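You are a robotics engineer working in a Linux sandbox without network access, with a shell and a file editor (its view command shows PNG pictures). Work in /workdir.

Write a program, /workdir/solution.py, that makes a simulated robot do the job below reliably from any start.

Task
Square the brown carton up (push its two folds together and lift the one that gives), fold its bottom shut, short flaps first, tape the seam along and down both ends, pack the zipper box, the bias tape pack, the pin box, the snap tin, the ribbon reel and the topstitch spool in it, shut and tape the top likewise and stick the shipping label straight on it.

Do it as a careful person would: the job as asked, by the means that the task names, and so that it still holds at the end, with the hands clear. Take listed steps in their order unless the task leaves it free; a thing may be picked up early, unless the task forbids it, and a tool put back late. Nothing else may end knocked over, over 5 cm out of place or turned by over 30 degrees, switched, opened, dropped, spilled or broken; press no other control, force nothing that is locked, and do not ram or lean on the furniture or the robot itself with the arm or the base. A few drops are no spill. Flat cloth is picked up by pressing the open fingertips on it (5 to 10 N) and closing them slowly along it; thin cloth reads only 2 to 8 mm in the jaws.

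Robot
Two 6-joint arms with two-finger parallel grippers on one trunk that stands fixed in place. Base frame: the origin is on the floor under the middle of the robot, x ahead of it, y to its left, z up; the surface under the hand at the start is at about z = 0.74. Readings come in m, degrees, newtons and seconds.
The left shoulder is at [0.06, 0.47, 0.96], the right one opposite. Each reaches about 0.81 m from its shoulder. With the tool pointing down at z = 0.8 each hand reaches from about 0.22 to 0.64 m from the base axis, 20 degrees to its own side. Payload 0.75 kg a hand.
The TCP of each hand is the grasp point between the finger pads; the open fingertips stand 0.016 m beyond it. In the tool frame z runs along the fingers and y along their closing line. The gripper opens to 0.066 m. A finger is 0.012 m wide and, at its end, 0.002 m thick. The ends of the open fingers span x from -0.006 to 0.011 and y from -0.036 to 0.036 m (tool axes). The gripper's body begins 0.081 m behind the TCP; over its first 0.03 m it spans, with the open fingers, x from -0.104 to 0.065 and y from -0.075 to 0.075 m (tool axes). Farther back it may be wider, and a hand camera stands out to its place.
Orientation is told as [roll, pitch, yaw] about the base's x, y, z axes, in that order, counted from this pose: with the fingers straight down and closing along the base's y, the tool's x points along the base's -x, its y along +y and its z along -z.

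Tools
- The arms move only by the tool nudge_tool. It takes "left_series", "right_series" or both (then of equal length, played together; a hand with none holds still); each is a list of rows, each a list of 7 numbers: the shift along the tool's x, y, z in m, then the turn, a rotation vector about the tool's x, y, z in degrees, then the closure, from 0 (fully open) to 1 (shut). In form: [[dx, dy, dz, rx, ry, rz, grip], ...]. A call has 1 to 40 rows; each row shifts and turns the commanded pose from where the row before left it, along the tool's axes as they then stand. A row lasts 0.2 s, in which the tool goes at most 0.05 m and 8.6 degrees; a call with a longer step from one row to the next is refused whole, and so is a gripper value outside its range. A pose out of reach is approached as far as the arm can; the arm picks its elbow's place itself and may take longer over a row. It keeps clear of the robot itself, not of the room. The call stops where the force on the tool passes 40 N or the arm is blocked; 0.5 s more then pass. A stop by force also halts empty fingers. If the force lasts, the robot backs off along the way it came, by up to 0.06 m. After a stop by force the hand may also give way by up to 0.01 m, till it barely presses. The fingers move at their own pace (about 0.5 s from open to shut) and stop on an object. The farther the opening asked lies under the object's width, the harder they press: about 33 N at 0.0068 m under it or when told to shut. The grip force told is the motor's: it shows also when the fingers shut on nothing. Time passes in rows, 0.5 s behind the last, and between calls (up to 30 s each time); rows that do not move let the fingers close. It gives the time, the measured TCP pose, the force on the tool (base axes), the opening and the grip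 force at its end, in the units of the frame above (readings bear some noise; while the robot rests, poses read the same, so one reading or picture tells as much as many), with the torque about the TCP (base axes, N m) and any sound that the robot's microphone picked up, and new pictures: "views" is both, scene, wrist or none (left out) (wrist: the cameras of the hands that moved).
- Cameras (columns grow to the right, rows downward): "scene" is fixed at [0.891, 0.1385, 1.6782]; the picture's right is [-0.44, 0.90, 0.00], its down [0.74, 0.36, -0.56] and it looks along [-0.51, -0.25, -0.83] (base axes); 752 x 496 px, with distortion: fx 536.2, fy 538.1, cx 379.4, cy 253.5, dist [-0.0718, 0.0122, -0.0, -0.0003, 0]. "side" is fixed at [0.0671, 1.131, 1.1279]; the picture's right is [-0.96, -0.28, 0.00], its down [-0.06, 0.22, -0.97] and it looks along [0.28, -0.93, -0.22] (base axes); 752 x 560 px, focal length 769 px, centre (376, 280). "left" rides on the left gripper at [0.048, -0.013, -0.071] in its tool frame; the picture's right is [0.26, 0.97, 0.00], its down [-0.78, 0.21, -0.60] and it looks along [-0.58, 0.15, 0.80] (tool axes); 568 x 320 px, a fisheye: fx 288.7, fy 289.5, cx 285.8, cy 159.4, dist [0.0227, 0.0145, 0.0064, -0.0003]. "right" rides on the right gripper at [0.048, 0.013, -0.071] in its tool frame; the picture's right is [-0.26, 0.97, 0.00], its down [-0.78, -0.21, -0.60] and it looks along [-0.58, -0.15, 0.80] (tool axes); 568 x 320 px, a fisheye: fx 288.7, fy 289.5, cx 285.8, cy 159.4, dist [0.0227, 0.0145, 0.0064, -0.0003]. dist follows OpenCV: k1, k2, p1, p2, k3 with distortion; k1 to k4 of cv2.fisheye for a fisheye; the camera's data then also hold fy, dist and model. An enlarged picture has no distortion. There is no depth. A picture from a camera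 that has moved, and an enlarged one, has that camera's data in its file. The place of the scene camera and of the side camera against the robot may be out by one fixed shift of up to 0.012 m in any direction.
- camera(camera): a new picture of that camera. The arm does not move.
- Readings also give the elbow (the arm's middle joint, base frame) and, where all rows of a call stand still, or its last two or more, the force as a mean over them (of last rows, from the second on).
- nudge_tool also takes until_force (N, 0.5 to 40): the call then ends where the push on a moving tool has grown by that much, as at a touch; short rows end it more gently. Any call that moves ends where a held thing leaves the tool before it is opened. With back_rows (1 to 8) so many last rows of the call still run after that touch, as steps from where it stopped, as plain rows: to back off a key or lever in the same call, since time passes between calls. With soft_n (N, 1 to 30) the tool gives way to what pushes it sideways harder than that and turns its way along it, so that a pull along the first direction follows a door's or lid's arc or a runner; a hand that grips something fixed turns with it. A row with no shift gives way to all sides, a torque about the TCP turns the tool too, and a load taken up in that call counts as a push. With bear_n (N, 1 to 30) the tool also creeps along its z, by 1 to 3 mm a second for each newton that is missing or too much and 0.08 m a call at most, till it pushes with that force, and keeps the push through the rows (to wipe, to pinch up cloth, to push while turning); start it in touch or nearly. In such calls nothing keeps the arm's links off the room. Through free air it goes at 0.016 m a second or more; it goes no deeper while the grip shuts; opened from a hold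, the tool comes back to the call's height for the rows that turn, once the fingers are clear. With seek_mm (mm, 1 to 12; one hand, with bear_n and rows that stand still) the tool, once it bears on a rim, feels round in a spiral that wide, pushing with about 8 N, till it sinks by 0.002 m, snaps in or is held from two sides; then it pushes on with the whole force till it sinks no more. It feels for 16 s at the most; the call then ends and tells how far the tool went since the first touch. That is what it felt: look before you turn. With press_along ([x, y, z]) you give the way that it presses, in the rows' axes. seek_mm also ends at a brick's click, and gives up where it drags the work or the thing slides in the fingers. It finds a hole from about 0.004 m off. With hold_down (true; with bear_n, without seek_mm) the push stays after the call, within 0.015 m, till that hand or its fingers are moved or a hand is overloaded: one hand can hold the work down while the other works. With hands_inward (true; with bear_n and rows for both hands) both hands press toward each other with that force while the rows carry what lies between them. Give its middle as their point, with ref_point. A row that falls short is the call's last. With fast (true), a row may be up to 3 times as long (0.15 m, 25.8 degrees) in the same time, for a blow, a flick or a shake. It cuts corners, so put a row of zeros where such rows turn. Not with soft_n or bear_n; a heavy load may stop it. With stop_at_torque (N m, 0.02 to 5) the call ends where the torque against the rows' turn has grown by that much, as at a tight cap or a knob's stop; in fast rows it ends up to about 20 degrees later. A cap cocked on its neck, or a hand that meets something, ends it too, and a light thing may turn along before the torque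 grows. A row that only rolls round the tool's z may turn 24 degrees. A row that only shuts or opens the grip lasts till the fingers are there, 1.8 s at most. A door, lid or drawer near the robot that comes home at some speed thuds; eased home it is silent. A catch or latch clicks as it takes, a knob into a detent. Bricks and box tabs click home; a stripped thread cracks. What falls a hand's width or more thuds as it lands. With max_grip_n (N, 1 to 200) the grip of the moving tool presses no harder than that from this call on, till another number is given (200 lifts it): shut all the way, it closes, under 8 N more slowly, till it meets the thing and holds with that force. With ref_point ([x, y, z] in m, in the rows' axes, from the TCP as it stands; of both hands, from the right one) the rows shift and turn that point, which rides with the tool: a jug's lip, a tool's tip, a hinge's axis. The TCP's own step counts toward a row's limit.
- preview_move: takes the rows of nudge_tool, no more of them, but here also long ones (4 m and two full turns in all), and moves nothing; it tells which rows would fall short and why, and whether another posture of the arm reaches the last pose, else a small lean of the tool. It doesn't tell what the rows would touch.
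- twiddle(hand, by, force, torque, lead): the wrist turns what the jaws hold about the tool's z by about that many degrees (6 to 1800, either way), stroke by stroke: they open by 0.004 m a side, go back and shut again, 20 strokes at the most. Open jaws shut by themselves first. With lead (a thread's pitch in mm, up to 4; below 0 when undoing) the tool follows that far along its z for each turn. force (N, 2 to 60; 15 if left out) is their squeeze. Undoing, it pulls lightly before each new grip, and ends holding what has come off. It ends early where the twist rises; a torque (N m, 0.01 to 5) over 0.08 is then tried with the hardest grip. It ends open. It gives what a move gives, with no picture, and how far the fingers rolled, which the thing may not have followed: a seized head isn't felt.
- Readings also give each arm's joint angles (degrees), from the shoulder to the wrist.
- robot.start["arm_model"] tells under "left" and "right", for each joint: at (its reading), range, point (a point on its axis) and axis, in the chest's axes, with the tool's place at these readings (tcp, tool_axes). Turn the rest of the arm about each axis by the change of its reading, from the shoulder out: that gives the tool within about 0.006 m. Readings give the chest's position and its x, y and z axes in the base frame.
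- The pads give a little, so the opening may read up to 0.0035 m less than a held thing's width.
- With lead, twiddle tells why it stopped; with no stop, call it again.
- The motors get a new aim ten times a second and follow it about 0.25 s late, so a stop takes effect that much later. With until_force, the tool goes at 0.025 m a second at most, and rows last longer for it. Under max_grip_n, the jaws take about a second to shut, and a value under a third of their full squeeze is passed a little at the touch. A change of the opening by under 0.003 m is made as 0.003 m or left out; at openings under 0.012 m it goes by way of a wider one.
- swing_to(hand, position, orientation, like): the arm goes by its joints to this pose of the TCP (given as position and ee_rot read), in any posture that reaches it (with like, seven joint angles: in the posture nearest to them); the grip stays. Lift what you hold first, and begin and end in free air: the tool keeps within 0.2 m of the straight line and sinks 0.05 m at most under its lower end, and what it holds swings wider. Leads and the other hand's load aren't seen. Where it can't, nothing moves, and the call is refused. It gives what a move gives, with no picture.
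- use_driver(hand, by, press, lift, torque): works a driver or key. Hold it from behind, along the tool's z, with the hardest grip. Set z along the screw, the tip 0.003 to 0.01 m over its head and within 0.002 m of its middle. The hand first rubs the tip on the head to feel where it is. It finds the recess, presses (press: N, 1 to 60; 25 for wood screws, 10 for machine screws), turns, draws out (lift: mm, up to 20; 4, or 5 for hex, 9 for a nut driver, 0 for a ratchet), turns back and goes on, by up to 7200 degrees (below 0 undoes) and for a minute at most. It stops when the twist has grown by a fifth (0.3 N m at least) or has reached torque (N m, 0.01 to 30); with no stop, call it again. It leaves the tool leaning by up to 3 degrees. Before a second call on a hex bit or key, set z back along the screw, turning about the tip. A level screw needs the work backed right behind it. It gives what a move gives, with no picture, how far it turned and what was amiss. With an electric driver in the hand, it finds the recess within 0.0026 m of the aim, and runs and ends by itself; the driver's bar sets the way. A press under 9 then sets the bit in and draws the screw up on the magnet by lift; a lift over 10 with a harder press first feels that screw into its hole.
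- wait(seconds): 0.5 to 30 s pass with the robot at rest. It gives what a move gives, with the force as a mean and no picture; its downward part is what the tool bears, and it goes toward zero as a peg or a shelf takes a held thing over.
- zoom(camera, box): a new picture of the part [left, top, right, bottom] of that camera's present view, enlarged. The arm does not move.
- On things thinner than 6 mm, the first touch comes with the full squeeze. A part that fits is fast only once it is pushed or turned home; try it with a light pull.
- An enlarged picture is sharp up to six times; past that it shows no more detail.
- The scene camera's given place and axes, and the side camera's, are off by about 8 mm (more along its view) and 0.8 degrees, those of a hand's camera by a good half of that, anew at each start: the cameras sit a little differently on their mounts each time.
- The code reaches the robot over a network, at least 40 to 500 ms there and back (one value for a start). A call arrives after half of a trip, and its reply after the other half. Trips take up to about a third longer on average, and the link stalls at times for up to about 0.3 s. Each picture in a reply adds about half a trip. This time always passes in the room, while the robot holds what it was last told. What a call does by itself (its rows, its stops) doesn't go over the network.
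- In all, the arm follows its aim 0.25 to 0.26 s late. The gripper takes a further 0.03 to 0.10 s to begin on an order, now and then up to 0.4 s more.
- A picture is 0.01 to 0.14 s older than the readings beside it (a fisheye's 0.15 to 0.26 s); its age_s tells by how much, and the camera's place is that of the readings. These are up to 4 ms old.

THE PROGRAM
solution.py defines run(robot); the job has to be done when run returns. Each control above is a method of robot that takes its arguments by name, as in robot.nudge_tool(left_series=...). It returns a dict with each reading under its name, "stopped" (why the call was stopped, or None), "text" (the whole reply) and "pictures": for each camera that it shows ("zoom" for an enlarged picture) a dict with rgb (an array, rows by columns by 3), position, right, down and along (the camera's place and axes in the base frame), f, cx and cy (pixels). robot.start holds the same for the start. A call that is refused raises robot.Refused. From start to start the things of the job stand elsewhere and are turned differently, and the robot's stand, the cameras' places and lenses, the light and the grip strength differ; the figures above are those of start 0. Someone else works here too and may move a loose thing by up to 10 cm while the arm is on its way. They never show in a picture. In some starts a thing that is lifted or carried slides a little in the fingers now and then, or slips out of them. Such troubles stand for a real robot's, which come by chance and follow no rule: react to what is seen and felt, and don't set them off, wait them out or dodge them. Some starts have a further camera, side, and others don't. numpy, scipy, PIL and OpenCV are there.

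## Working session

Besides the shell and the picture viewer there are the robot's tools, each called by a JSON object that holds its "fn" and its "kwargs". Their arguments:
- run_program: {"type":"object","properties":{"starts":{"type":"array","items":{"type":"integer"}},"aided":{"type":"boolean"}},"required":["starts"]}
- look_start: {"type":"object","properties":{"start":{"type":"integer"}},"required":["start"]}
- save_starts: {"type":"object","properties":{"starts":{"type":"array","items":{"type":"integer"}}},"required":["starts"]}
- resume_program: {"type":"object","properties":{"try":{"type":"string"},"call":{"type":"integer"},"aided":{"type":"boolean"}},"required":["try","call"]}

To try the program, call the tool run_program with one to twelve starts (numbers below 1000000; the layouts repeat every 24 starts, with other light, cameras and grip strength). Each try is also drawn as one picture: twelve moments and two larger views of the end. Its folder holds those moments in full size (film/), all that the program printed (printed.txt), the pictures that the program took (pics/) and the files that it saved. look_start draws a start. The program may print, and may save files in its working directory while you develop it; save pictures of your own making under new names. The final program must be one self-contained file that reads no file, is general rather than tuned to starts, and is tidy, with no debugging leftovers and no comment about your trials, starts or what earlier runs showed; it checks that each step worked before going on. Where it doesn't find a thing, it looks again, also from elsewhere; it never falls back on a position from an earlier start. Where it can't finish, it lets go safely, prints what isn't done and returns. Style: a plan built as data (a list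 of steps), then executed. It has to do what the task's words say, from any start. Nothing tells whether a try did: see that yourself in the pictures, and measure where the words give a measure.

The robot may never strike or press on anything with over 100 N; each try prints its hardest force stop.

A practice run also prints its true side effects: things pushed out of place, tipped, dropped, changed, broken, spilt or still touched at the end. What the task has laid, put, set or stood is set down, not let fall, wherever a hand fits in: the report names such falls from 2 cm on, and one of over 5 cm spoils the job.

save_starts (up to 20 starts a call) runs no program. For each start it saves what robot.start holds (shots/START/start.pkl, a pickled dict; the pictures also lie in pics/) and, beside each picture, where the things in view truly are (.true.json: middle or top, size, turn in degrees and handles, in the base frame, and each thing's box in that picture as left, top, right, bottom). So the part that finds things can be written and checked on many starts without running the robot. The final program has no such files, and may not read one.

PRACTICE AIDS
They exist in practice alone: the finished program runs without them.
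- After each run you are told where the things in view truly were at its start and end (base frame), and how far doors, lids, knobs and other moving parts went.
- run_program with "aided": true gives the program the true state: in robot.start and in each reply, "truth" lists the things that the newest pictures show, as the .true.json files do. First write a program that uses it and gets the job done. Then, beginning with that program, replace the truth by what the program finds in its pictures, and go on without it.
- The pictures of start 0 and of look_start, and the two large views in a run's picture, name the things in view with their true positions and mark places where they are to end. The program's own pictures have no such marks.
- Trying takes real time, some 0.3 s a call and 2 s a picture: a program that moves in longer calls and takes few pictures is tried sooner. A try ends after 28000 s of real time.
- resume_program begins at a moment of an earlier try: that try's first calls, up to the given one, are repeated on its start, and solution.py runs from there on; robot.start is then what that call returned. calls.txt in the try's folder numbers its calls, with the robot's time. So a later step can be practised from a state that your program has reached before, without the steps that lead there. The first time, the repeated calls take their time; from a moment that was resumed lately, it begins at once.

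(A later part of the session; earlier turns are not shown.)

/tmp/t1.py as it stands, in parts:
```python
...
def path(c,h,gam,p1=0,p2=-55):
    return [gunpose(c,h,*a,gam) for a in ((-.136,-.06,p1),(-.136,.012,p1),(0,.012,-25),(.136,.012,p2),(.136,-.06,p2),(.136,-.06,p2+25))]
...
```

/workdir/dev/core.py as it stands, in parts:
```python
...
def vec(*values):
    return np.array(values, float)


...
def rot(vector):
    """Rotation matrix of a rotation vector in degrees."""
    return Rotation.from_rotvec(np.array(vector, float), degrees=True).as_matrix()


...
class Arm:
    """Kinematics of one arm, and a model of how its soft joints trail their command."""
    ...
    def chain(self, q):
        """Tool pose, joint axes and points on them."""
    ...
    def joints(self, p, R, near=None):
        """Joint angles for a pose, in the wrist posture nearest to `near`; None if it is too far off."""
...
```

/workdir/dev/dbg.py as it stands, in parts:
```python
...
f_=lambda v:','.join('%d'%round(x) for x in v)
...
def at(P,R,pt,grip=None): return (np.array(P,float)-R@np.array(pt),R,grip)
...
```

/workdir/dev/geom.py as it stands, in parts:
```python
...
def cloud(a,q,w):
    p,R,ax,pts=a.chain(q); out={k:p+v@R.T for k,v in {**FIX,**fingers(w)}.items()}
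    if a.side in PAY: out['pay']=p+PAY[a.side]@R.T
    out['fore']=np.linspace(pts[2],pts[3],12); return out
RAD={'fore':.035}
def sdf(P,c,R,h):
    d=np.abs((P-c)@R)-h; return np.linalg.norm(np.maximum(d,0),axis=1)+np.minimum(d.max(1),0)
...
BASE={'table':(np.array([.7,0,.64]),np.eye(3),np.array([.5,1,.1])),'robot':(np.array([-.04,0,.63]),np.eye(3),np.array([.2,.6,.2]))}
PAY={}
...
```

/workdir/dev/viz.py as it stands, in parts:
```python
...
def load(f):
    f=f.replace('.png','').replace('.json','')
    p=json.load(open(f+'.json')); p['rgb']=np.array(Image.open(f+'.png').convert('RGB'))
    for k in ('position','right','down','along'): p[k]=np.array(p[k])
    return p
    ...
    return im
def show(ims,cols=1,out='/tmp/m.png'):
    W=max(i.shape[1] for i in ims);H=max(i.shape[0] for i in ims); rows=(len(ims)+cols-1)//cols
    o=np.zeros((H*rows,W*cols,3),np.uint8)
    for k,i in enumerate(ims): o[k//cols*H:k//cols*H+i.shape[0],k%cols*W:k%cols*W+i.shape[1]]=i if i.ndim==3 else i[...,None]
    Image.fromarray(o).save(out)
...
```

```bash
cd /workdir; cat runs/024_start23/solution.py; echo ======; cat dev/dry.py; echo =====; cat dev/geom.py; echo ====; cat /tmp/s.py; echo; cat dev/lib.py | head -120
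```

```text
import sys
sys.path.insert(0,'/workdir/dev')
from dbg import *
def run(robot):
    b=begin(robot)
    def frame():
        c=b.T['brown carton']; o=vec(*c['centre'][:2],.74); C=rot(Z*c['yaw']); return c['yaw'],lambda x,y,z:o+C@vec(x,y,z)
    yaw,W=frame()
    RL=attitude(yaw+90-10,45,90); lt=vec(0,-.002,.016); edge=-.1355
    RR=attitude(yaw+180,45,90); lo=vec(0,-.0355,.016)
    b.move(left=[at(W(.02,edge-.015,.12),RL,lt,1),at(W(.02,edge-.015,.02),RL,lt)],right=at(W(.305,-.035,.12),RR,lo,0))
    b.move(left=at(W(.02,edge-.015,-.006),RL,lt),speed=.04,free=()); b.rep('left','table',None,lt)
    z0=(b.left.p+b.left.R@lt)[2]-.74
    t=at(W(.02,edge-.015,z0+.009),RL,lt); b.move(left=t,speed=.04); b.settle(left=t[:2],within=.0015); b.rep('left','settled',t,lt)
    b.move(left=[at(W(.02,edge+y,z0+z),RL,lt) for y,z in ((.008,.008),(.016,.002),(.019,-.006))],speed=.03,free=()); b.rep('left','in',None,lt); b.snap(W(.1,0,.05),.25)
    yaw,W=frame(); y=-.035
    b.move(right=at(W(.305,y,.015),RR,lo),free=('right',))
    b.move(right=at(W(.305,y,-.004),RR,lo),speed=.04,free=()); b.rep('right','table',None,lo)
    z0=(b.right.p+b.right.R@lo)[2]-.74
    b.move(right=at(W(.277,y,z0),RR,lo),speed=.04,free=())
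    arc=lambda A:[at(W(.12+.157*cosd(a),y,z0+.157*sind(a)),RR,lo) for a in A]
    for A in ((8,16,25),(35,45),(35,25,15,5),(15,25,35,45,55,65),(75,85,92),(80,70,60,50,40)):
        b.move(right=arc(A),speed=.08,free=()); b.rep('right','arc%d'%A[-1],None,lo); b.rep('left',pt=lt); b.snap(W(.1,0,.05),.25)
    b.save('sq')
======
"""dry run: python3 dev/dry.py START  (ideal arms, no contacts but a crude table)"""
import sys,json,pickle,importlib.util,os
sys.path.insert(0,'/workdir/dev')
from core import *
import lib,dbg,geom
from scipy.spatial import cKDTree
class Fake:
    class Refused(Exception): pass
    def __init__(s,k):
        s.start=pickle.load(open(f'/workdir/shots/{k}/start.pkl','rb')); T={}
        for c in ('left','right','side','scene'):
            f=f'/workdir/shots/{k}/pics/000_{c}.true.json'
            if os.path.exists(f): T.update({t['name']:t for t in json.load(open(f))['things']})
        s.start['truth']=list(T.values()); s.A={h:Arm(h) for h in SIDES}; s.t=0; s.minq5=99
        for a in s.A.values(): a.read(s.start); a.rebase()
    def adopt(s,b):
        import copy; s.A=copy.deepcopy(b.arms)
    def reply(s):
        r=dict(s.start,text='',stopped=None,t=s.t)
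        for h,a in s.A.items():
            r[h+'_position']=a.p; r[h+'_ee_rot']=lib.R2rpy(a.R); r[h+'_joint angles']=np.insert(a.q,2,0); r[h+'_width']=max(.02*(a.grip>.9),.066*(1-a.grip))
        return r
    def nudge_tool(s,**k):
        n=max(len(k.get(h+'_series',[])) for h in SIDES); worst={}; s.n=getattr(s,'n',0)+1
        for i in range(n):
            for h,a in s.A.items():
                if h+'_series' not in k: continue
                row=k[h+'_series'][i]
                assert np.linalg.norm(row[:3])<=.05 and np.linalg.norm(row[3:6])<=8.6
                a.aim=(a.aim[0]+a.aim[1]@row[:3],a.aim[1]@rot(row[3:6])); a.grip=row[6]
                qc=a.joints(*a.aim,a.q)
                if qc is None: continue
                lo=qc+a.lag(a.q,np.ones(6)); hi=qc+a.lag(a.q,-np.ones(6)); q=np.clip(a.q,lo,hi)
                if np.abs(q-a.q).max()>22: print('   DRY: fast joints',h,np.round(a.q),np.round(q))
                a.q=q; a.p,a.R=a.chain(q)[:2]
            C={h:geom.cloud(a,a.q,.066*(1-a.grip)) for h,a in s.A.items()}
            for h in SIDES:
                if h+'_series' not in k: continue
                for part,P in C[h].items():
                    for name,box in {**geom.BASE,**geom.OBST}.items():
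                        d=geom.sdf(P,*box).min()-geom.RAD.get(part,0); key=f'{h[0]}.{part}/{name}'
                        if d<(0 if part=='tip' else .004 if part=='finger' else .015): worst[key]=min(worst.get(key,(9,)),(d,i))
            d=cKDTree(np.vstack(list(C['left'].values()))).query(np.vstack(list(C['right'].values())))[0].min()
            if d<.035: worst['hands']=min(worst.get('hands',(9,)),(d,i))
        if worst:
            import traceback; ln=[f.lineno for f in traceback.extract_stack() if f.filename.endswith('solution.py')]
            print('   near',ln,' '.join(f'{k}={d*1000:.0f}@{i}/{n}' for k,(d,i) in worst.items()))
        s.t+=.2*n+.7
        return s.reply()
    def wait(s,seconds): s.t+=seconds; return s.reply()
    def camera(s,camera): return dict(pictures=s.start['pictures'],truth=s.start['truth'])
    def zoom(s,camera,box): return dict(pictures={'zoom':s.start['pictures'][camera]},truth=s.start['truth'])
if __name__=='__main__':
    f=Fake(int(sys.argv[1])); dbg.Dbg.save=lambda s,n:None; dbg.Dbg.say=lambda s:None
    ob=dbg.begin
    def begin(robot,name=None,**k):
        if name: st=robot.start; robot.start={}; b=ob(robot,name,**k); robot.start=st; robot.adopt(b); return b
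        return ob(robot,name,**k)
    dbg.begin=begin
    if len(sys.argv)<3: dbg.Dbg.rep=lambda *a,**k:None
    os.chdir('/tmp'); sp=importlib.util.spec_from_file_location('sol','/workdir/solution.py'); m=importlib.util.module_from_spec(sp); sp.loader.exec_module(m); m.run(f); print('dry ok, t=%.0f'%f.t)
=====
import numpy as np
def grid(x,y,z,s=.012):
    g=[np.linspace(a,b,max(2,int((b-a)/s)+1)) for a,b in (x,y,z)]
    P=np.stack(np.meshgrid(*g),-1).reshape(-1,3)
    on=np.zeros(len(P),bool)
    for i,(a,b) in enumerate((x,y,z)): on|=np.isclose(P[:,i],a)|np.isclose(P[:,i],b)
    return P[on]
FIX={'rail':grid((-.03,.03),(-.075,.075),(-.111,-.081)),'d405':grid((-.11,-.03),(-.024,.024),(-.15,-.098)),
     'cube':grid((.04,.066),(-.026,.026),(-.09,-.062)),'body':grid((-.035,.035),(-.04,.04),(-.22,-.111),.02)}
def fingers(w):
    P=[]
    for d in np.arange(0,.098,.008):
        for s in (1,-1):
            for x in (max(-.03,-.006-.4*d),min(.03,.011+.4*d)):
                P.append((x,s*w/2,.016-d))
            P.append((.002,s*(w/2+.003+min(.035,.47*d)),.016-d))
    P=np.array(P); return {'tip':P[P[:,2]>-.005],'finger':P[P[:,2]<=-.005]}
def cloud(a,q,w):
    p,R,ax,pts=a.chain(q); out={k:p+v@R.T for k,v in {**FIX,**fingers(w)}.items()}
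    if a.side in PAY: out['pay']=p+PAY[a.side]@R.T
    out['fore']=np.linspace(pts[2],pts[3],12); return out
RAD={'fore':.035}
def sdf(P,c,R,h):
    d=np.abs((P-c)@R)-h; return np.linalg.norm(np.maximum(d,0),axis=1)+np.minimum(d.max(1),0)
OBST={}
BASE={'table':(np.array([.7,0,.64]),np.eye(3),np.array([.5,1,.1])),'robot':(np.array([-.04,0,.63]),np.eye(3),np.array([.2,.6,.2]))}
PAY={}
_a=np.radians(np.arange(0,360,15))
GUN=np.vstack([grid((-.153,-.03),(-.028,-.006),(-.018,.018))]+[np.c_[.0365+.053*np.cos(_a),.0095+.053*np.sin(_a),_a*0+w] for w in (-.029,.029)]+[np.array([(.1315,-.023,w) for w in (-.029,.029)])])
====
import sys; sys.path.insert(0,'/workdir/dev')
from dbg import *
a=Arm('right'); l=Arm('left')
def tau(q):
    p,R,ax,pt=a.chain(q); r=lambda P:np.cross(P-a.shoulder,-Z)@ax[1]
    return 9.81*(.49*r(pt[2])+.365*(r(pt[2])+r(pt[3]))+.55*r(p-.12*R[:,2])+.45*r(p))
UP=rot(Z*-90)@rot(Y*90); ro=vec(-.195,-.035,-.008)
for top in (.934,.857):
  print('top',top)
  for cx,cy in ((.40,-.12),(.42,-.12),(.44,-.12),(.42,-.16),(.44,-.16),(.46,-.16),(.44,-.2),(.46,-.2),(.48,-.2)):
    for h in (85,75,65,55):
        C=rot(Z*(h-90)); c=vec(cx,cy,top); out=[]; near=vec(0,30,70,90,80,90)
        for x,z,phi in ((.155,-.06,-10),(.136,.0,-10),(0,.012,-30),(-.124,.012,-52),(-.136,-.06,-52),(-.136,-.06,-35)):
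            p,R,_=at(c+C@vec(x,0,z),C@rot(Y*phi)@UP@TOOL_DOWN,ro); q=a.joints(p,R,near)
            if q is None: out=None;break
            near=q; out.append((tau(q),*q,*(p-.2*R[:,2])))
        if out is None: continue
        o=np.array(out); tipl=c+C@vec(-.05,0,0)
        print(cx,cy,h,'tau %.1f'%o[:,0].max(),'q4 %d..%d'%(o[:,4].min(),o[:,4].max()),'q5 %d..%d'%(o[:,5].min(),o[:,5].max()),'q6 %d..%d'%(o[:,6].min(),o[:,6].max()),'q3max %d'%o[:,3].max(),'wrist end',f_(o[4,7:]*1000),'left d %.2f'%np.hypot(*(tipl-l.shoulder)[:2]), 'nearcorner x %.2f'%(c+C@vec(-.124,-.089,0))[0])

import numpy as np, time, os, pickle
from scipy.spatial.transform import Rotation as Rot
R0=np.diag([-1.,1.,-1.])
def rpy2R(e): return Rot.from_euler('xyz',e,degrees=True).as_matrix()@R0
def R2rpy(R): return Rot.from_matrix(R@R0).as_euler('xyz',degrees=True)
def rv(R): return Rot.from_matrix(R).as_rotvec(degrees=True)
def rot(v): return Rot.from_rotvec(np.array(v,float),degrees=True).as_matrix()
def unit(v): v=np.array(v,float); return v/np.linalg.norm(v)
def frame(z,y=None,x=None):
    z=unit(z)
    if y is not None:
        y=np.array(y,float); y=unit(y-z*(y@z)); return np.c_[np.cross(y,z),y,z]
    x=np.array(x,float); x=unit(x-z*(x@z)); return np.c_[x,np.cross(z,x),z]
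class Bot:
    def __init__(s,robot):
        s.r=robot; s.last=robot.start; s.n=0
        s.cmd={h:s.meas(h) for h in ('left','right')}
        s.g={'left':0.,'right':0.}
    def meas(s,h): return np.array(s.last[h+'_position']),rpy2R(s.last[h+'_ee_rot'])
    def rep(s,h,tag='',q=False):
        p,R=s.meas(h); c,C=s.cmd[h]
        f=lambda v:','.join('%d'%round(x) for x in v)
        print(f"[{s.n}]{tag} {h[0]} p={f(p*1000)} e={f((p-c)*1000)} r={f(rv(R@C.T))} F={f(s.last[h+'_wrist_force'])} w={s.last[h+'_width']*1000:.0f}"+(f" q={f(s.last[h+'_joint angles'])}" if q else ''))
    def move(s,left=None,right=None,step=.03,turn=7.,views='none',hold=0,**kw):
        W={h:(w if isinstance(w,list) else [w]) for h,w in (('left',left),('right',right)) if w is not None}
        K=max(len(w) for w in W.values()); P={h:[(*s.cmd[h],s.g[h])] for h in W}
        for k in range(K):
            tg={}
            for h,w in W.items():
                a=P[h][-1]; b=list(w[min(k,len(w)-1)])+[None]*3
                tg[h]=tuple(a[i] if b[i] is None else b[i] for i in range(3))
            n=int(max(1,max(np.ceil(max(np.linalg.norm(tg[h][0]-P[h][-1][0])/step,np.linalg.norm(rv(P[h][-1][1].T@tg[h][1]))/turn)-1e-6) for h in W)))
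            for h in W:
                a=P[h][-1]; b=tg[h]; w=rv(a[1].T@b[1])
                for i in range(1,n+1): P[h].append((a[0]+(np.array(b[0])-a[0])*i/n,a[1]@rot(w*i/n),b[2]))
        for h in W: P[h]+= [P[h][-1]]*hold
        N=len(P[h])-1
        for i0 in range(0,N,40):
            i1=min(N,i0+40); args={}
            for h in W:
                args[h+'_series']=[[*map(float,a[1].T@(b[0]-a[0])),*map(float,rv(a[1].T@b[1])),float(b[2])] for a,b in zip(P[h][i0:i1],P[h][i0+1:i1+1])]
            s.last=s.r.nudge_tool(views=views if i1==N else 'none',**args,**kw); s.n+=1
            for ln in s.last['text'].split('\n'):
                if not any(ln.startswith(k) for k in ('t:','left_','right_','chest','stopped','stops so')) and 'joints allow' not in ln and ln.strip(): print('   NOTE',s.n,ln[:260])
            for h in W: s.cmd[h]=P[h][i1][:2]; s.g[h]=P[h][i1][2]
            if s.last['stopped']:
                print('STOP',s.last['stopped'][:90])
                for h in W: s.cmd[h]=s.meas(h)
                break
        return s.last
    def cam(s,c):
        s.n+=1; return s.r.camera(camera=c)
    def zoom(s,c,b):
        s.n+=1; return s.r.zoom(camera=c,box=[float(v) for v in b])
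    def wait(s,t):
        s.n+=1; s.last=s.r.wait(seconds=t); return s.last
SH={'left':np.array([.06,.47,.96]),'right':np.array([.06,-.47,.96])}
def ik(h,p,R,flip=False):
    """readings (waist, shoulder, elbow, roll, pitch, wrist) or None"""
    w=np.array(p)-.2*R[:,2]-SH[h]; az=np.arctan2(w[1],w[0]); r=np.hypot(w[0],w[1]); d=np.hypot(r,w[2])
    a,b=.30584,.3
    if d>a+b-1e-4: return None
    el=np.arccos((d*d-a*a-b*b)/(2*a*b)); up=np.arctan2(r,w[2])-np.arctan2(b*np.sin(el),a+b*np.cos(el))
    F=rot([0,0,np.degrees(az)])@rot([0,np.degrees(up+el),0])
    M=F.T@R
    q5=np.arccos(np.clip(M[2,2],-1,1)); q4=np.arctan2(M[1,2],M[0,2]); q6=np.arctan2(M[2,1],-M[2,0])
    if flip: q5=-q5; q4=q4-np.pi*np.sign(q4); q6=q6-np.pi*np.sign(q6)
    s=1 if h=='right' else -1
    return np.degrees([s*az,up-.1956,el+.1956,s*q4,q5,s*q6])
def okq(q): return q is not None and -104<q[1]<69 and q[2]<178 and abs(q[3])<174 and -105<q[4]<125 and abs(q[5])<174
def truth(r): return {t['name']:t for t in r.get('truth',[])}
def project(pic,P):
    P=np.atleast_2d(P)-np.array(pic['position']); x=P@np.array(pic['right']); y=P@np.array(pic['down']); z=P@np.array(pic['along'])
    m=pic.get('model'); d=pic.get('dist')
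    if m=='fisheye':
        r=np.hypot(x,y)+1e-12; t=np.arctan2(r,z); k=t*(1+d[0]*t**2+d[1]*t**4+d[2]*t**6+d[3]*t**8)/r; x,y=x*k,y*k
    else:
        x,y=x/z,y/z
        if m: r2=x*x+y*y; k=1+d[0]*r2+d[1]*r2*r2; x,y=x*k,y*k
    return np.c_[pic['f']*x+pic['cx'],pic.get('fy',pic['f'])*y+pic['cy']]
def snap(b,P,size=.25,cam='scene'):
    pic=b.scene if cam=='scene' else b.side
    u,v=project(pic,P)[0]; s=size*pic['f']/np.linalg.norm(np.array(P)-pic['position']); H,W=pic['rgb'].shape[:2]
    return b.zoom(cam,[max(0,u-s),max(0,v-s*.66),min(W,u+s),min(H,v+s*.66)])
def angles(r):
    T=truth(r); out=[]
    for n,t in T.items():
        if 'now' in t: out.append(n.replace('brown carton ','').replace(' flap','').replace('bottom','B').replace('top','T')+'=%d'%t['now'])
    c=T.get('brown carton'); g=T.get('red tape gun')
    print('    truth:',c and (c['centre'],c['yaw'],c['tilt']),' '.join(out), g and ('gun',g['centre'],g['yaw'],g['tilt']))
def begin(robot,name=None):
    b=Bot(robot)
    if name:
        d=pickle.load(open(f'/workdir/dev/st/{name}.pkl','rb')); b.__dict__.update(d)
    else:
        b.scene=robot.start['pictures']['scene']; b.side=robot.start['pictures'].get('side')
    return b
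def save(b,name):
    os.makedirs('/workdir/dev/st',exist_ok=True)
    pickle.dump({k:v for k,v in b.__dict__.items() if k not in('r','last')},open(f'/workdir/dev/st/{name}.pkl','wb')); print('SAVED',name,'at call',b.n)
def fk(h,q,full=False):
    s=1 if h=='right' else -1
    az,sh,el,q4,q5,q6=s*q[0],q[1],q[2],s*q[3],q[4],s*q[5]
    A=rot([0,0,az]); B=A@rot([0,sh,0]); E=SH[h]+B@[.0595,0,.3]; F=B@rot([0,el,0]); Wp=E+.3*F[:,2]
    G=F@rot([0,0,q4]); H=G@rot([0,q5,0]); R=H@rot([0,0,q6]); p=Wp+.2*R[:,2]
    if not full: return p,R
    ax=[s*A[:,2],A[:,1],A[:,1],s*F[:,2],G[:,1],s*R[:,2]]; pts=[SH[h],SH[h],E,Wp,Wp,Wp]
    J=np.array([np.r_[np.cross(a,p-o),a] for a,o in zip(ax,pts)]).T
    return p,R,J,E,Wp
```

View /workdir/start0/pics/000_scene.png

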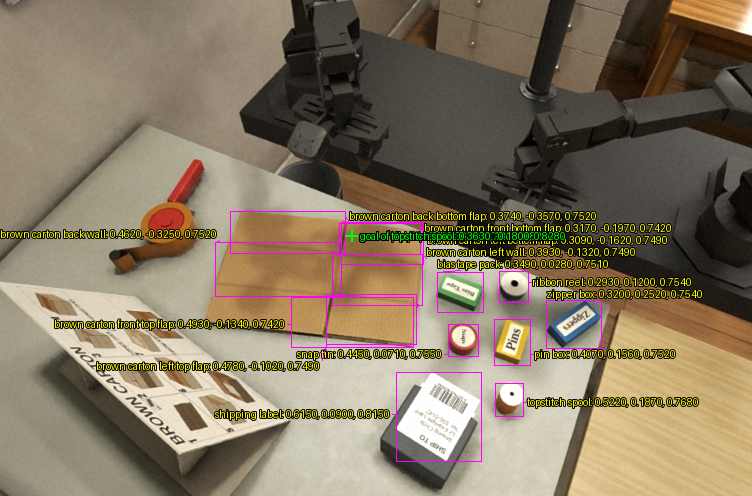

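```bash
cd /workdir
cat > /tmp/lay.py <<'E'
import sys,json,os,pickle
sys.path.insert(0,'/workdir/dev')
from core import *
import cv2
ims=[]
for k in range(24):
    T={}
    for c in ('left','right','side','scene'):
        f=f'/workdir/shots/{k}/pics/000_{c}.true.json'
        if os.path.exists(f): T.update({t['name']:t for t in json.load(open(f))['things']})
    im=np.full((200,380,3),255,np.uint8)
    P=lambda p:(int((0.5-p[1])*300),int((0.8-p[0])*300))
    for y in np.arange(-.7,.51,.1): cv2.line(im,P((.15,y)),P((.8,y)),(200,200,200) if abs(y)>.01 else (0,0,0),1)
    for x in np.arange(.2,.81,.1): cv2.line(im,P((x,-.8)),P((x,.5)),(200,200,200),1)
    for s in (1,-1):
        for r in (.6,.7): cv2.circle(im,P((.06,.47*s)),int(r*300),(255,200,200),1)
    def box(c,yaw,x0,x1,y0,y1,col,th=-1):
        C=rot(Z*yaw); pts=np.array([P(np.array(c)+C@vec(x,y,0)) for x,y in ((x0,y0),(x1,y0),(x1,y1),(x0,y1))])
        cv2.fillPoly(im,[pts],col) if th<0 else cv2.polylines(im,[pts],True,col,1)
    t=T.get('brown carton') or T.get('brown carton front wall')
    if t: box(t['centre'],t['yaw'],-.12,.29,-.1355,.1355,(60,120,180),1)
    cols={'zipper box':(255,0,0),'bias tape pack':(0,160,0),'pin box':(0,200,230),'snap tin':(0,0,255),'ribbon reel':(200,0,160),'topstitch spool':(0,128,255),'shipping label':(60,60,60)}
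    dims={'zipper box':(.095,.044),'bias tape pack':(.08,.05),'pin box':(.072,.046),'snap tin':(.054,),'ribbon reel':(.052,),'topstitch spool':(.039,),'shipping label':(.092,.114)}
    miss=[]
    for n,col in cols.items():
        if n not in T: miss.append(n); continue
        t=T[n]; d=dims[n]
        if len(d)==1: cv2.circle(im,P(t['centre']),int(d[0]*150),col,-1)
        else: box(t['centre'],t['yaw'],-d[0]/2,d[0]/2,-d[1]/2,d[1]/2,col)
    if 'red tape gun' in T: t=T['red tape gun']; box(t['centre'],t['yaw'],-.153,.153,-.06,.06,(0,0,200),1)
    cv2.putText(im,f'{k} '+' '.join(m[:4] for m in miss),(2,195),0,.5,(0,0,0),1); cv2.rectangle(im,(0,0),(379,199),(0,0,0),1); ims.append(im)
cv2.imwrite('/tmp/m.png',np.vstack([np.hstack(ims[i:i+4]) for i in range(0,24,4)]))
print(T['zipper box'])
E
python3 /tmp/lay.py
```

```text
{'name': 'zipper box', 'centre': [0.337, 0.163, 0.754], 'size': [0.095, 0.044, 0.028], 'yaw': -59.0, 'tilt': 0, 'foot_top_z': [0.74, 0.768], 'box': [340, 186, 358, 219]}
```

View /tmp/m.png

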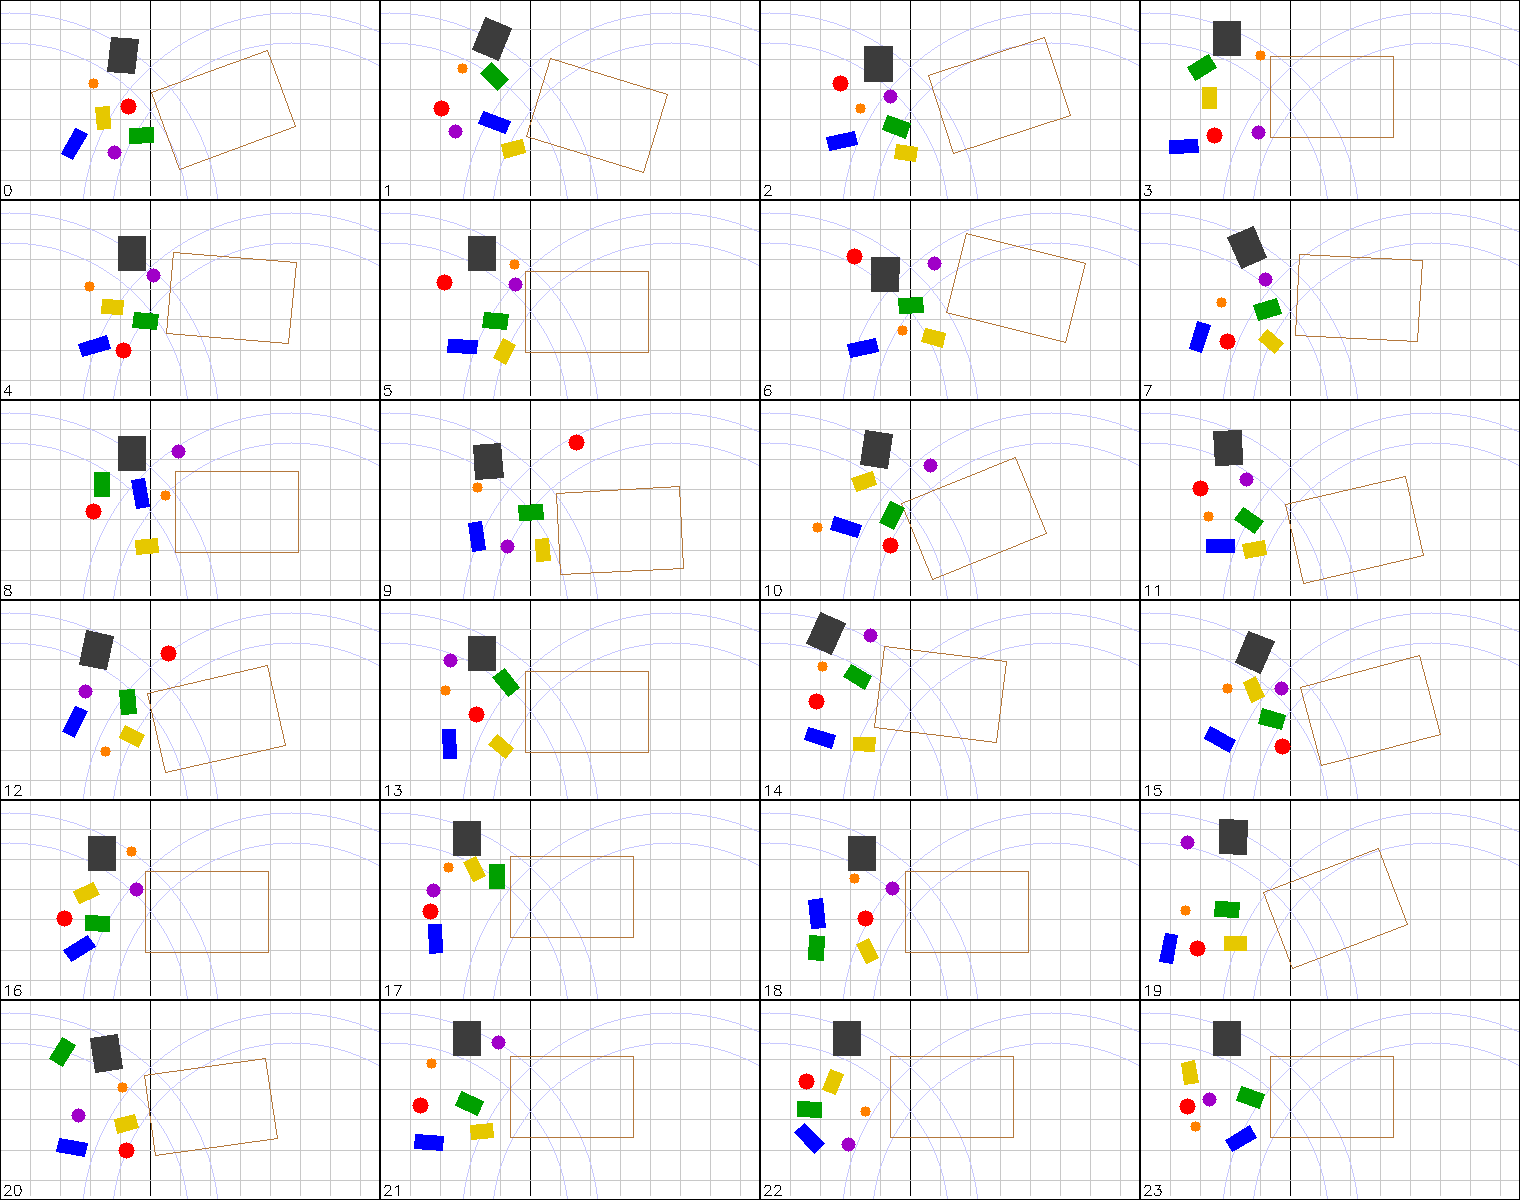

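```bash
cd /workdir
cat > /tmp/s.py <<'E'
import sys; sys.path.insert(0,'/workdir/dev')
from dbg import *
a=Arm('right'); l=Arm('left')
def tau(q):
    p,R,ax,pt=a.chain(q); r=lambda P:np.cross(P-a.shoulder,-Z)@ax[1]
    return 9.81*(.49*r(pt[2])+.365*(r(pt[2])+r(pt[3]))+.55*r(p-.12*R[:,2])+.45*r(p))
GRIP=vec(-.05,-.017,-.005);GT=np.diag([1.,-1,-1]);UP=rot(Z*-90)@rot(Y*90); ro=vec(.2,.032,0)
geom.PAY['right']=(geom.GUN-GRIP)@GT
for top in (.934,.858):
  print('top',top)
  for cx,cy in ((.42,-.12),(.44,-.12),(.46,-.12),(.42,-.16),(.44,-.16),(.46,-.16),(.44,-.09)):
    for h in (45,35,25,15):
        C=rot(Z*(h-90)); c=vec(cx,cy,top); out=[]; near=vec(10,30,70,0,-40,0);cl=[]
        for x,z,phi in ((.155,-.055,45),(.12,-.055,45),(.12,.0,45),(.02,.002,-12),(-.1,-.014,-42),(-.12,-.018,-58),(-.104,-.065,-62),(-.17,-.06,-62)):
            p,R,_=at(c+C@vec(x,0,z),C@rot(Y*phi)@UP@GT,ro); q=a.joints(p,R,near)
            if q is None: out=None;break
            near=q; out.append((tau(q),*q,*(p-.2*R[:,2])))
            cl.append([min(geom.sdf(P,*geom.BASE[k]).min()-geom.RAD.get(n,0) for n,P in geom.cloud(a,q,.022).items()) for k in('table','robot')])
        if out is None: continue
        o=np.array(out); tipl=c+C@vec(-.04,0,0)
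        print(cx,cy,h,'tau %.1f'%o[:,0].max(),'q4 %d..%d'%(o[:,4].min(),o[:,4].max()),'q5 %d..%d'%(o[:,5].min(),o[:,5].max()),'q6 %d..%d'%(o[:,6].min(),o[:,6].max()),'q3max %d'%o[:,3].max(),'wrist',f_(o[6,7:]*1000),'clr',f_(np.min(cl,0)*1000),'left d %.2f'%np.hypot(*(tipl-l.shoulder)[:2]))
E
python3 /tmp/s.py; grep -h "far\|q=" runs/048_start23/printed.txt | tail -5; grep -h "q=" runs/054_start23/printed.txt | cut -c1-170
```

```text
top 0.934
0.42 -0.12 45 tau 8.6 q4 -60..59 q5 -57..-25 q6 -104..91 q3max 120 wrist 91,-74,991 clr 125,81 left d 0.65
0.42 -0.12 35 tau 9.6 q4 -48..70 q5 -59..-28 q6 -117..80 q3max 120 wrist 104,-17,991 clr 125,82 left d 0.65
0.42 -0.12 25 tau 10.6 q4 -35..80 q5 -62..-37 q6 -132..68 q3max 131 wrist 127,36,991 clr 125,87 left d 0.65
0.44 -0.12 45 tau 9.0 q4 -62..57 q5 -56..-25 q6 -103..94 q3max 117 wrist 111,-74,991 clr 125,81 left d 0.66
0.44 -0.12 35 tau 9.7 q4 -49..69 q5 -57..-26 q6 -116..82 q3max 117 wrist 124,-17,991 clr 125,86 left d 0.66
0.44 -0.12 25 tau 10.7 q4 -35..80 q5 -60..-35 q6 -133..69 q3max 127 wrist 147,36,991 clr 125,93 left d 0.66
0.46 -0.12 45 tau 9.3 q4 -63..55 q5 -54..-25 q6 -101..97 q3max 114 wrist 131,-74,991 clr 125,85 left d 0.67
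0.46 -0.12 35 tau 9.7 q4 -50..67 q5 -55..-25 q6 -116..84 q3max 114 wrist 144,-17,991 clr 125,87 left d 0.67
0.46 -0.12 25 tau 10.7 q4 -36..80 q5 -58..-33 q6 -133..70 q3max 122 wrist 167,36,991 clr 125,102 left d 0.67
0.42 -0.16 45 tau 8.6 q4 -65..57 q5 -61..-26 q6 -99..94 q3max 125 wrist 91,-114,991 clr 125,81 left d 0.69
0.42 -0.16 35 tau 8.9 q4 -54..67 q5 -61..-26 q6 -110..84 q3max 125 wrist 104,-57,991 clr 125,82 left d 0.69
0.42 -0.16 25 tau 9.9 q4 -132..-36 q5 -60..63 q6 56..126 q3max 131 wrist 127,-4,991 clr 125,87 left d 0.69
0.42 -0.16 15 tau 10.8 q4 -30..85 q5 -67..-46 q6 -139..62 q3max 143 wrist 158,45,991 clr 125,108 left d 0.69
0.44 -0.16 45 tau 8.9 q4 -66..54 q5 -59..-27 q6 -98..97 q3max 122 wrist 111,-114,991 clr 125,81 left d 0.70
0.44 -0.16 35 tau 8.9 q4 -55..65 q5 -59..-25 q6 -109..86 q3max 122 wrist 124,-57,991 clr 125,86 left d 0.70
0.44 -0.16 25 tau 9.9 q4 -43..75 q5 -61..-32 q6 -123..75 q3max 126 wrist 147,-4,991 clr 125,93 left d 0.70
0.44 -0.16 15 tau 10.9 q4 -29..85 q5 -65..-44 q6 -140..63 q3max 139 wrist 178,45,991 clr 125,109 left d 0.70
0.46 -0.16 45 tau 9.3 q4 -67..52 q5 -58..-27 q6 -96..99 q3max 118 wrist 131,-114,991 clr 125,85 left d 0.71
0.46 -0.16 35 tau 9.0 q4 -56..63 q5 -57..-24 q6 -109..87 q3max 119 wrist 144,-57,991 clr 125,87 left d 0.71
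0.46 -0.16 25 tau 10.0 q4 -43..74 q5 -59..-30 q6 -123..76 q3max 122 wrist 167,-4,991 clr 125,102 left d 0.71
0.46 -0.16 15 tau 11.0 q4 -29..85 q5 -63..-41 q6 -142..63 q3max 135 wrist 198,45,991 clr 125,112 left d 0.71
0.44 -0.09 45 tau 9.2 q4 -58..60 q5 -54..-23 q6 -107..92 q3max 113 wrist 111,-44,991 clr 125,81 left d 0.64
0.44 -0.09 35 tau 10.2 q4 -44..72 q5 -55..-27 q6 -122..78 q3max 112 wrist 124,13,991 clr 125,86 left d 0.64
0.44 -0.09 25 tau 11.2 q4 -29..87 q5 -59..-37 q6 -146..64 q3max 126 wrist 147,66,991 clr 125,93 left d 0.64
top 0.858
0.42 -0.12 45 tau 8.9 q4 -55..55 q5 -64..-40 q6 -95..80 q3max 127 wrist 91,-74,915 clr 49,5 left d 0.65
0.42 -0.12 35 tau 9.8 q4 -43..66 q5 -65..-42 q6 -108..69 q3max 127 wrist 104,-17,915 clr 49,10 left d 0.65
0.42 -0.12 25 tau 10.7 q4 -31..77 q5 -70..-47 q6 -124..58 q3max 132 wrist 127,36,915 clr 49,18 left d 0.65
0.44 -0.12 45 tau 9.2 q4 -56..52 q5 -63..-39 q6 -93..82 q3max 124 wrist 111,-74,915 clr 49,9 left d 0.66
0.44 -0.12 35 tau 9.9 q4 -44..64 q5 -63..-40 q6 -107..70 q3max 124 wrist 124,-17,915 clr 49,10 left d 0.66
0.44 -0.12 25 tau 10.8 q4 -31..76 q5 -67..-46 q6 -124..60 q3max 127 wrist 147,36,915 clr 49,33 left d 0.66
0.46 -0.12 45 tau 9.6 q4 -58..50 q5 -61..-39 q6 -92..85 q3max 120 wrist 131,-74,915 clr 49,10 left d 0.67
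0.46 -0.12 35 tau 9.9 q4 -45..62 q5 -61..-39 q6 -106..72 q3max 121 wrist 144,-17,915 clr 49,17 left d 0.67
0.46 -0.12 25 tau 10.8 q4 -32..75 q5 -65..-44 q6 -124..61 q3max 123 wrist 167,36,915 clr 49,33 left d 0.67
0.42 -0.16 45 tau 8.9 q4 -60..53 q5 -68..-42 q6 -89..82 q3max 132 wrist 91,-114,915 clr 49,5 left d 0.69
0.42 -0.16 35 tau 9.1 q4 -50..63 q5 -67..-42 q6 -101..72 q3max 133 wrist 104,-57,915 clr 49,10 left d 0.69
0.42 -0.16 25 tau 10.0 q4 -39..72 q5 -71..-47 q6 -114..62 q3max 131 wrist 127,-4,915 clr 49,18 left d 0.69
0.42 -0.16 15 tau 10.9 q4 -27..82 q5 -77..-54 q6 -131..54 q3max 144 wrist 158,45,915 clr 49,33 left d 0.69
0.44 -0.16 45 tau 9.2 q4 -61..50 q5 -67..-42 q6 -88..85 q3max 129 wrist 111,-114,915 clr 49,9 left d 0.70
0.44 -0.16 35 tau 9.2 q4 -50..61 q5 -65..-41 q6 -100..74 q3max 130 wrist 124,-57,915 clr 49,10 left d 0.70
0.44 -0.16 25 tau 10.1 q4 -39..71 q5 -69..-45 q6 -114..64 q3max 128 wrist 147,-4,915 clr 49,33 left d 0.70
0.44 -0.16 15 tau 10.9 q4 -26..81 q5 -74..-52 q6 -132..54 q3max 140 wrist 178,45,915 clr 49,33 left d 0.70
0.46 -0.16 45 tau 9.5 q4 -62..47 q5 -65..-41 q6 -87..88 q3max 125 wrist 131,-114,915 clr 49,10 left d 0.71
0.46 -0.16 35 tau 9.3 q4 -51..59 q5 -63..-40 q6 -99..76 q3max 126 wrist 144,-57,915 clr 49,17 left d 0.71
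0.46 -0.16 25 tau 10.2 q4 -39..70 q5 -66..-43 q6 -114..65 q3max 125 wrist 167,-4,915 clr 49,33 left d 0.71
0.46 -0.16 15 tau 11.0 q4 -26..82 q5 -71..-50 q6 -134..55 q3max 135 wrist 198,45,915 clr 49,39 left d 0.71
0.44 -0.09 45 tau 9.4 q4 -53..54 q5 -60..-38 q6 -98..80 q3max 120 wrist 111,-44,915 clr 49,9 left d 0.64
0.44 -0.09 35 tau 10.4 q4 -40..67 q5 -62..-40 q6 -114..68 q3max 119 wrist 124,13,915 clr 49,10 left d 0.64
0.44 -0.09 25 tau 11.2 q4 -26..83 q5 -66..-46 q6 -138..56 q3max 127 wrist 147,66,915 clr 49,33 left d 0.64
[112]grip r p=459,-523,763 e=1,-1,0 r=0,0,0 F=-1,0,-1 w=22 q=-7,31,108,0,42,163
[113]yawed r p=527,-534,774 e=2,2,-1 r=0,0,-1 F=-5,1,-1 w=22 q=-8,37,92,0,48,0
[114]up r p=530,-535,950 e=5,1,7 r=0,-1,0 F=0,0,-2 w=22 q=-8,20,137,0,-68,0
[115]far r p=592,-230,1097 e=1,2,30 r=1,-4,1 F=-5,-1,-5 w=22 q=11,19,98,-61,-52,39
end roller -94,3,-3 [139]end r p=380,-77,931 e=7,-1,11 r=0,-2,0 F=-1,-4,1 w=22 q=70,1,123,26,-40,-63
leg roller -110,2,-69 [141]leg r p=366,-68,865 e=-4,5,-4 r=1,1,1 F=-3,2,-2 w=22 q=79,18,124,29,-58,-76
-50 roller -110,0,-74 [142]-50 r p=365,-69,860 e=-2,2,-9 r=0,1,0 F=-2,4,-7 w=22 q=75,13,125,26,-53,-64
-40 roller -114,0,-71 [143]-40 r p=362,-68,863 e=-5,3,-6 r=0,1,1 F=-1,5,-5 w=22 q=70,8,126,22,-48,-53
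-30 roller -122,2,-65 [144]-30 r p=357,-61,869 e=-10,10,0 r=1,1,2 F=-4,8,-2 w=22 q=66,4,127,15,-45,-38
off roller -171,1,-63 [145]off r p=317,-33,871 e=-1,1,-3 r=0,0,0 F=0,-4,-3 w=22 q=78,9,122,33,-48,-57
up roller -190,2,96 [146]up r p=303,-20,1030 e=2,2,-4 r=0,0,0 F=-1,1,-6 w=22 q=67,-8,106,58,-17,-65
```

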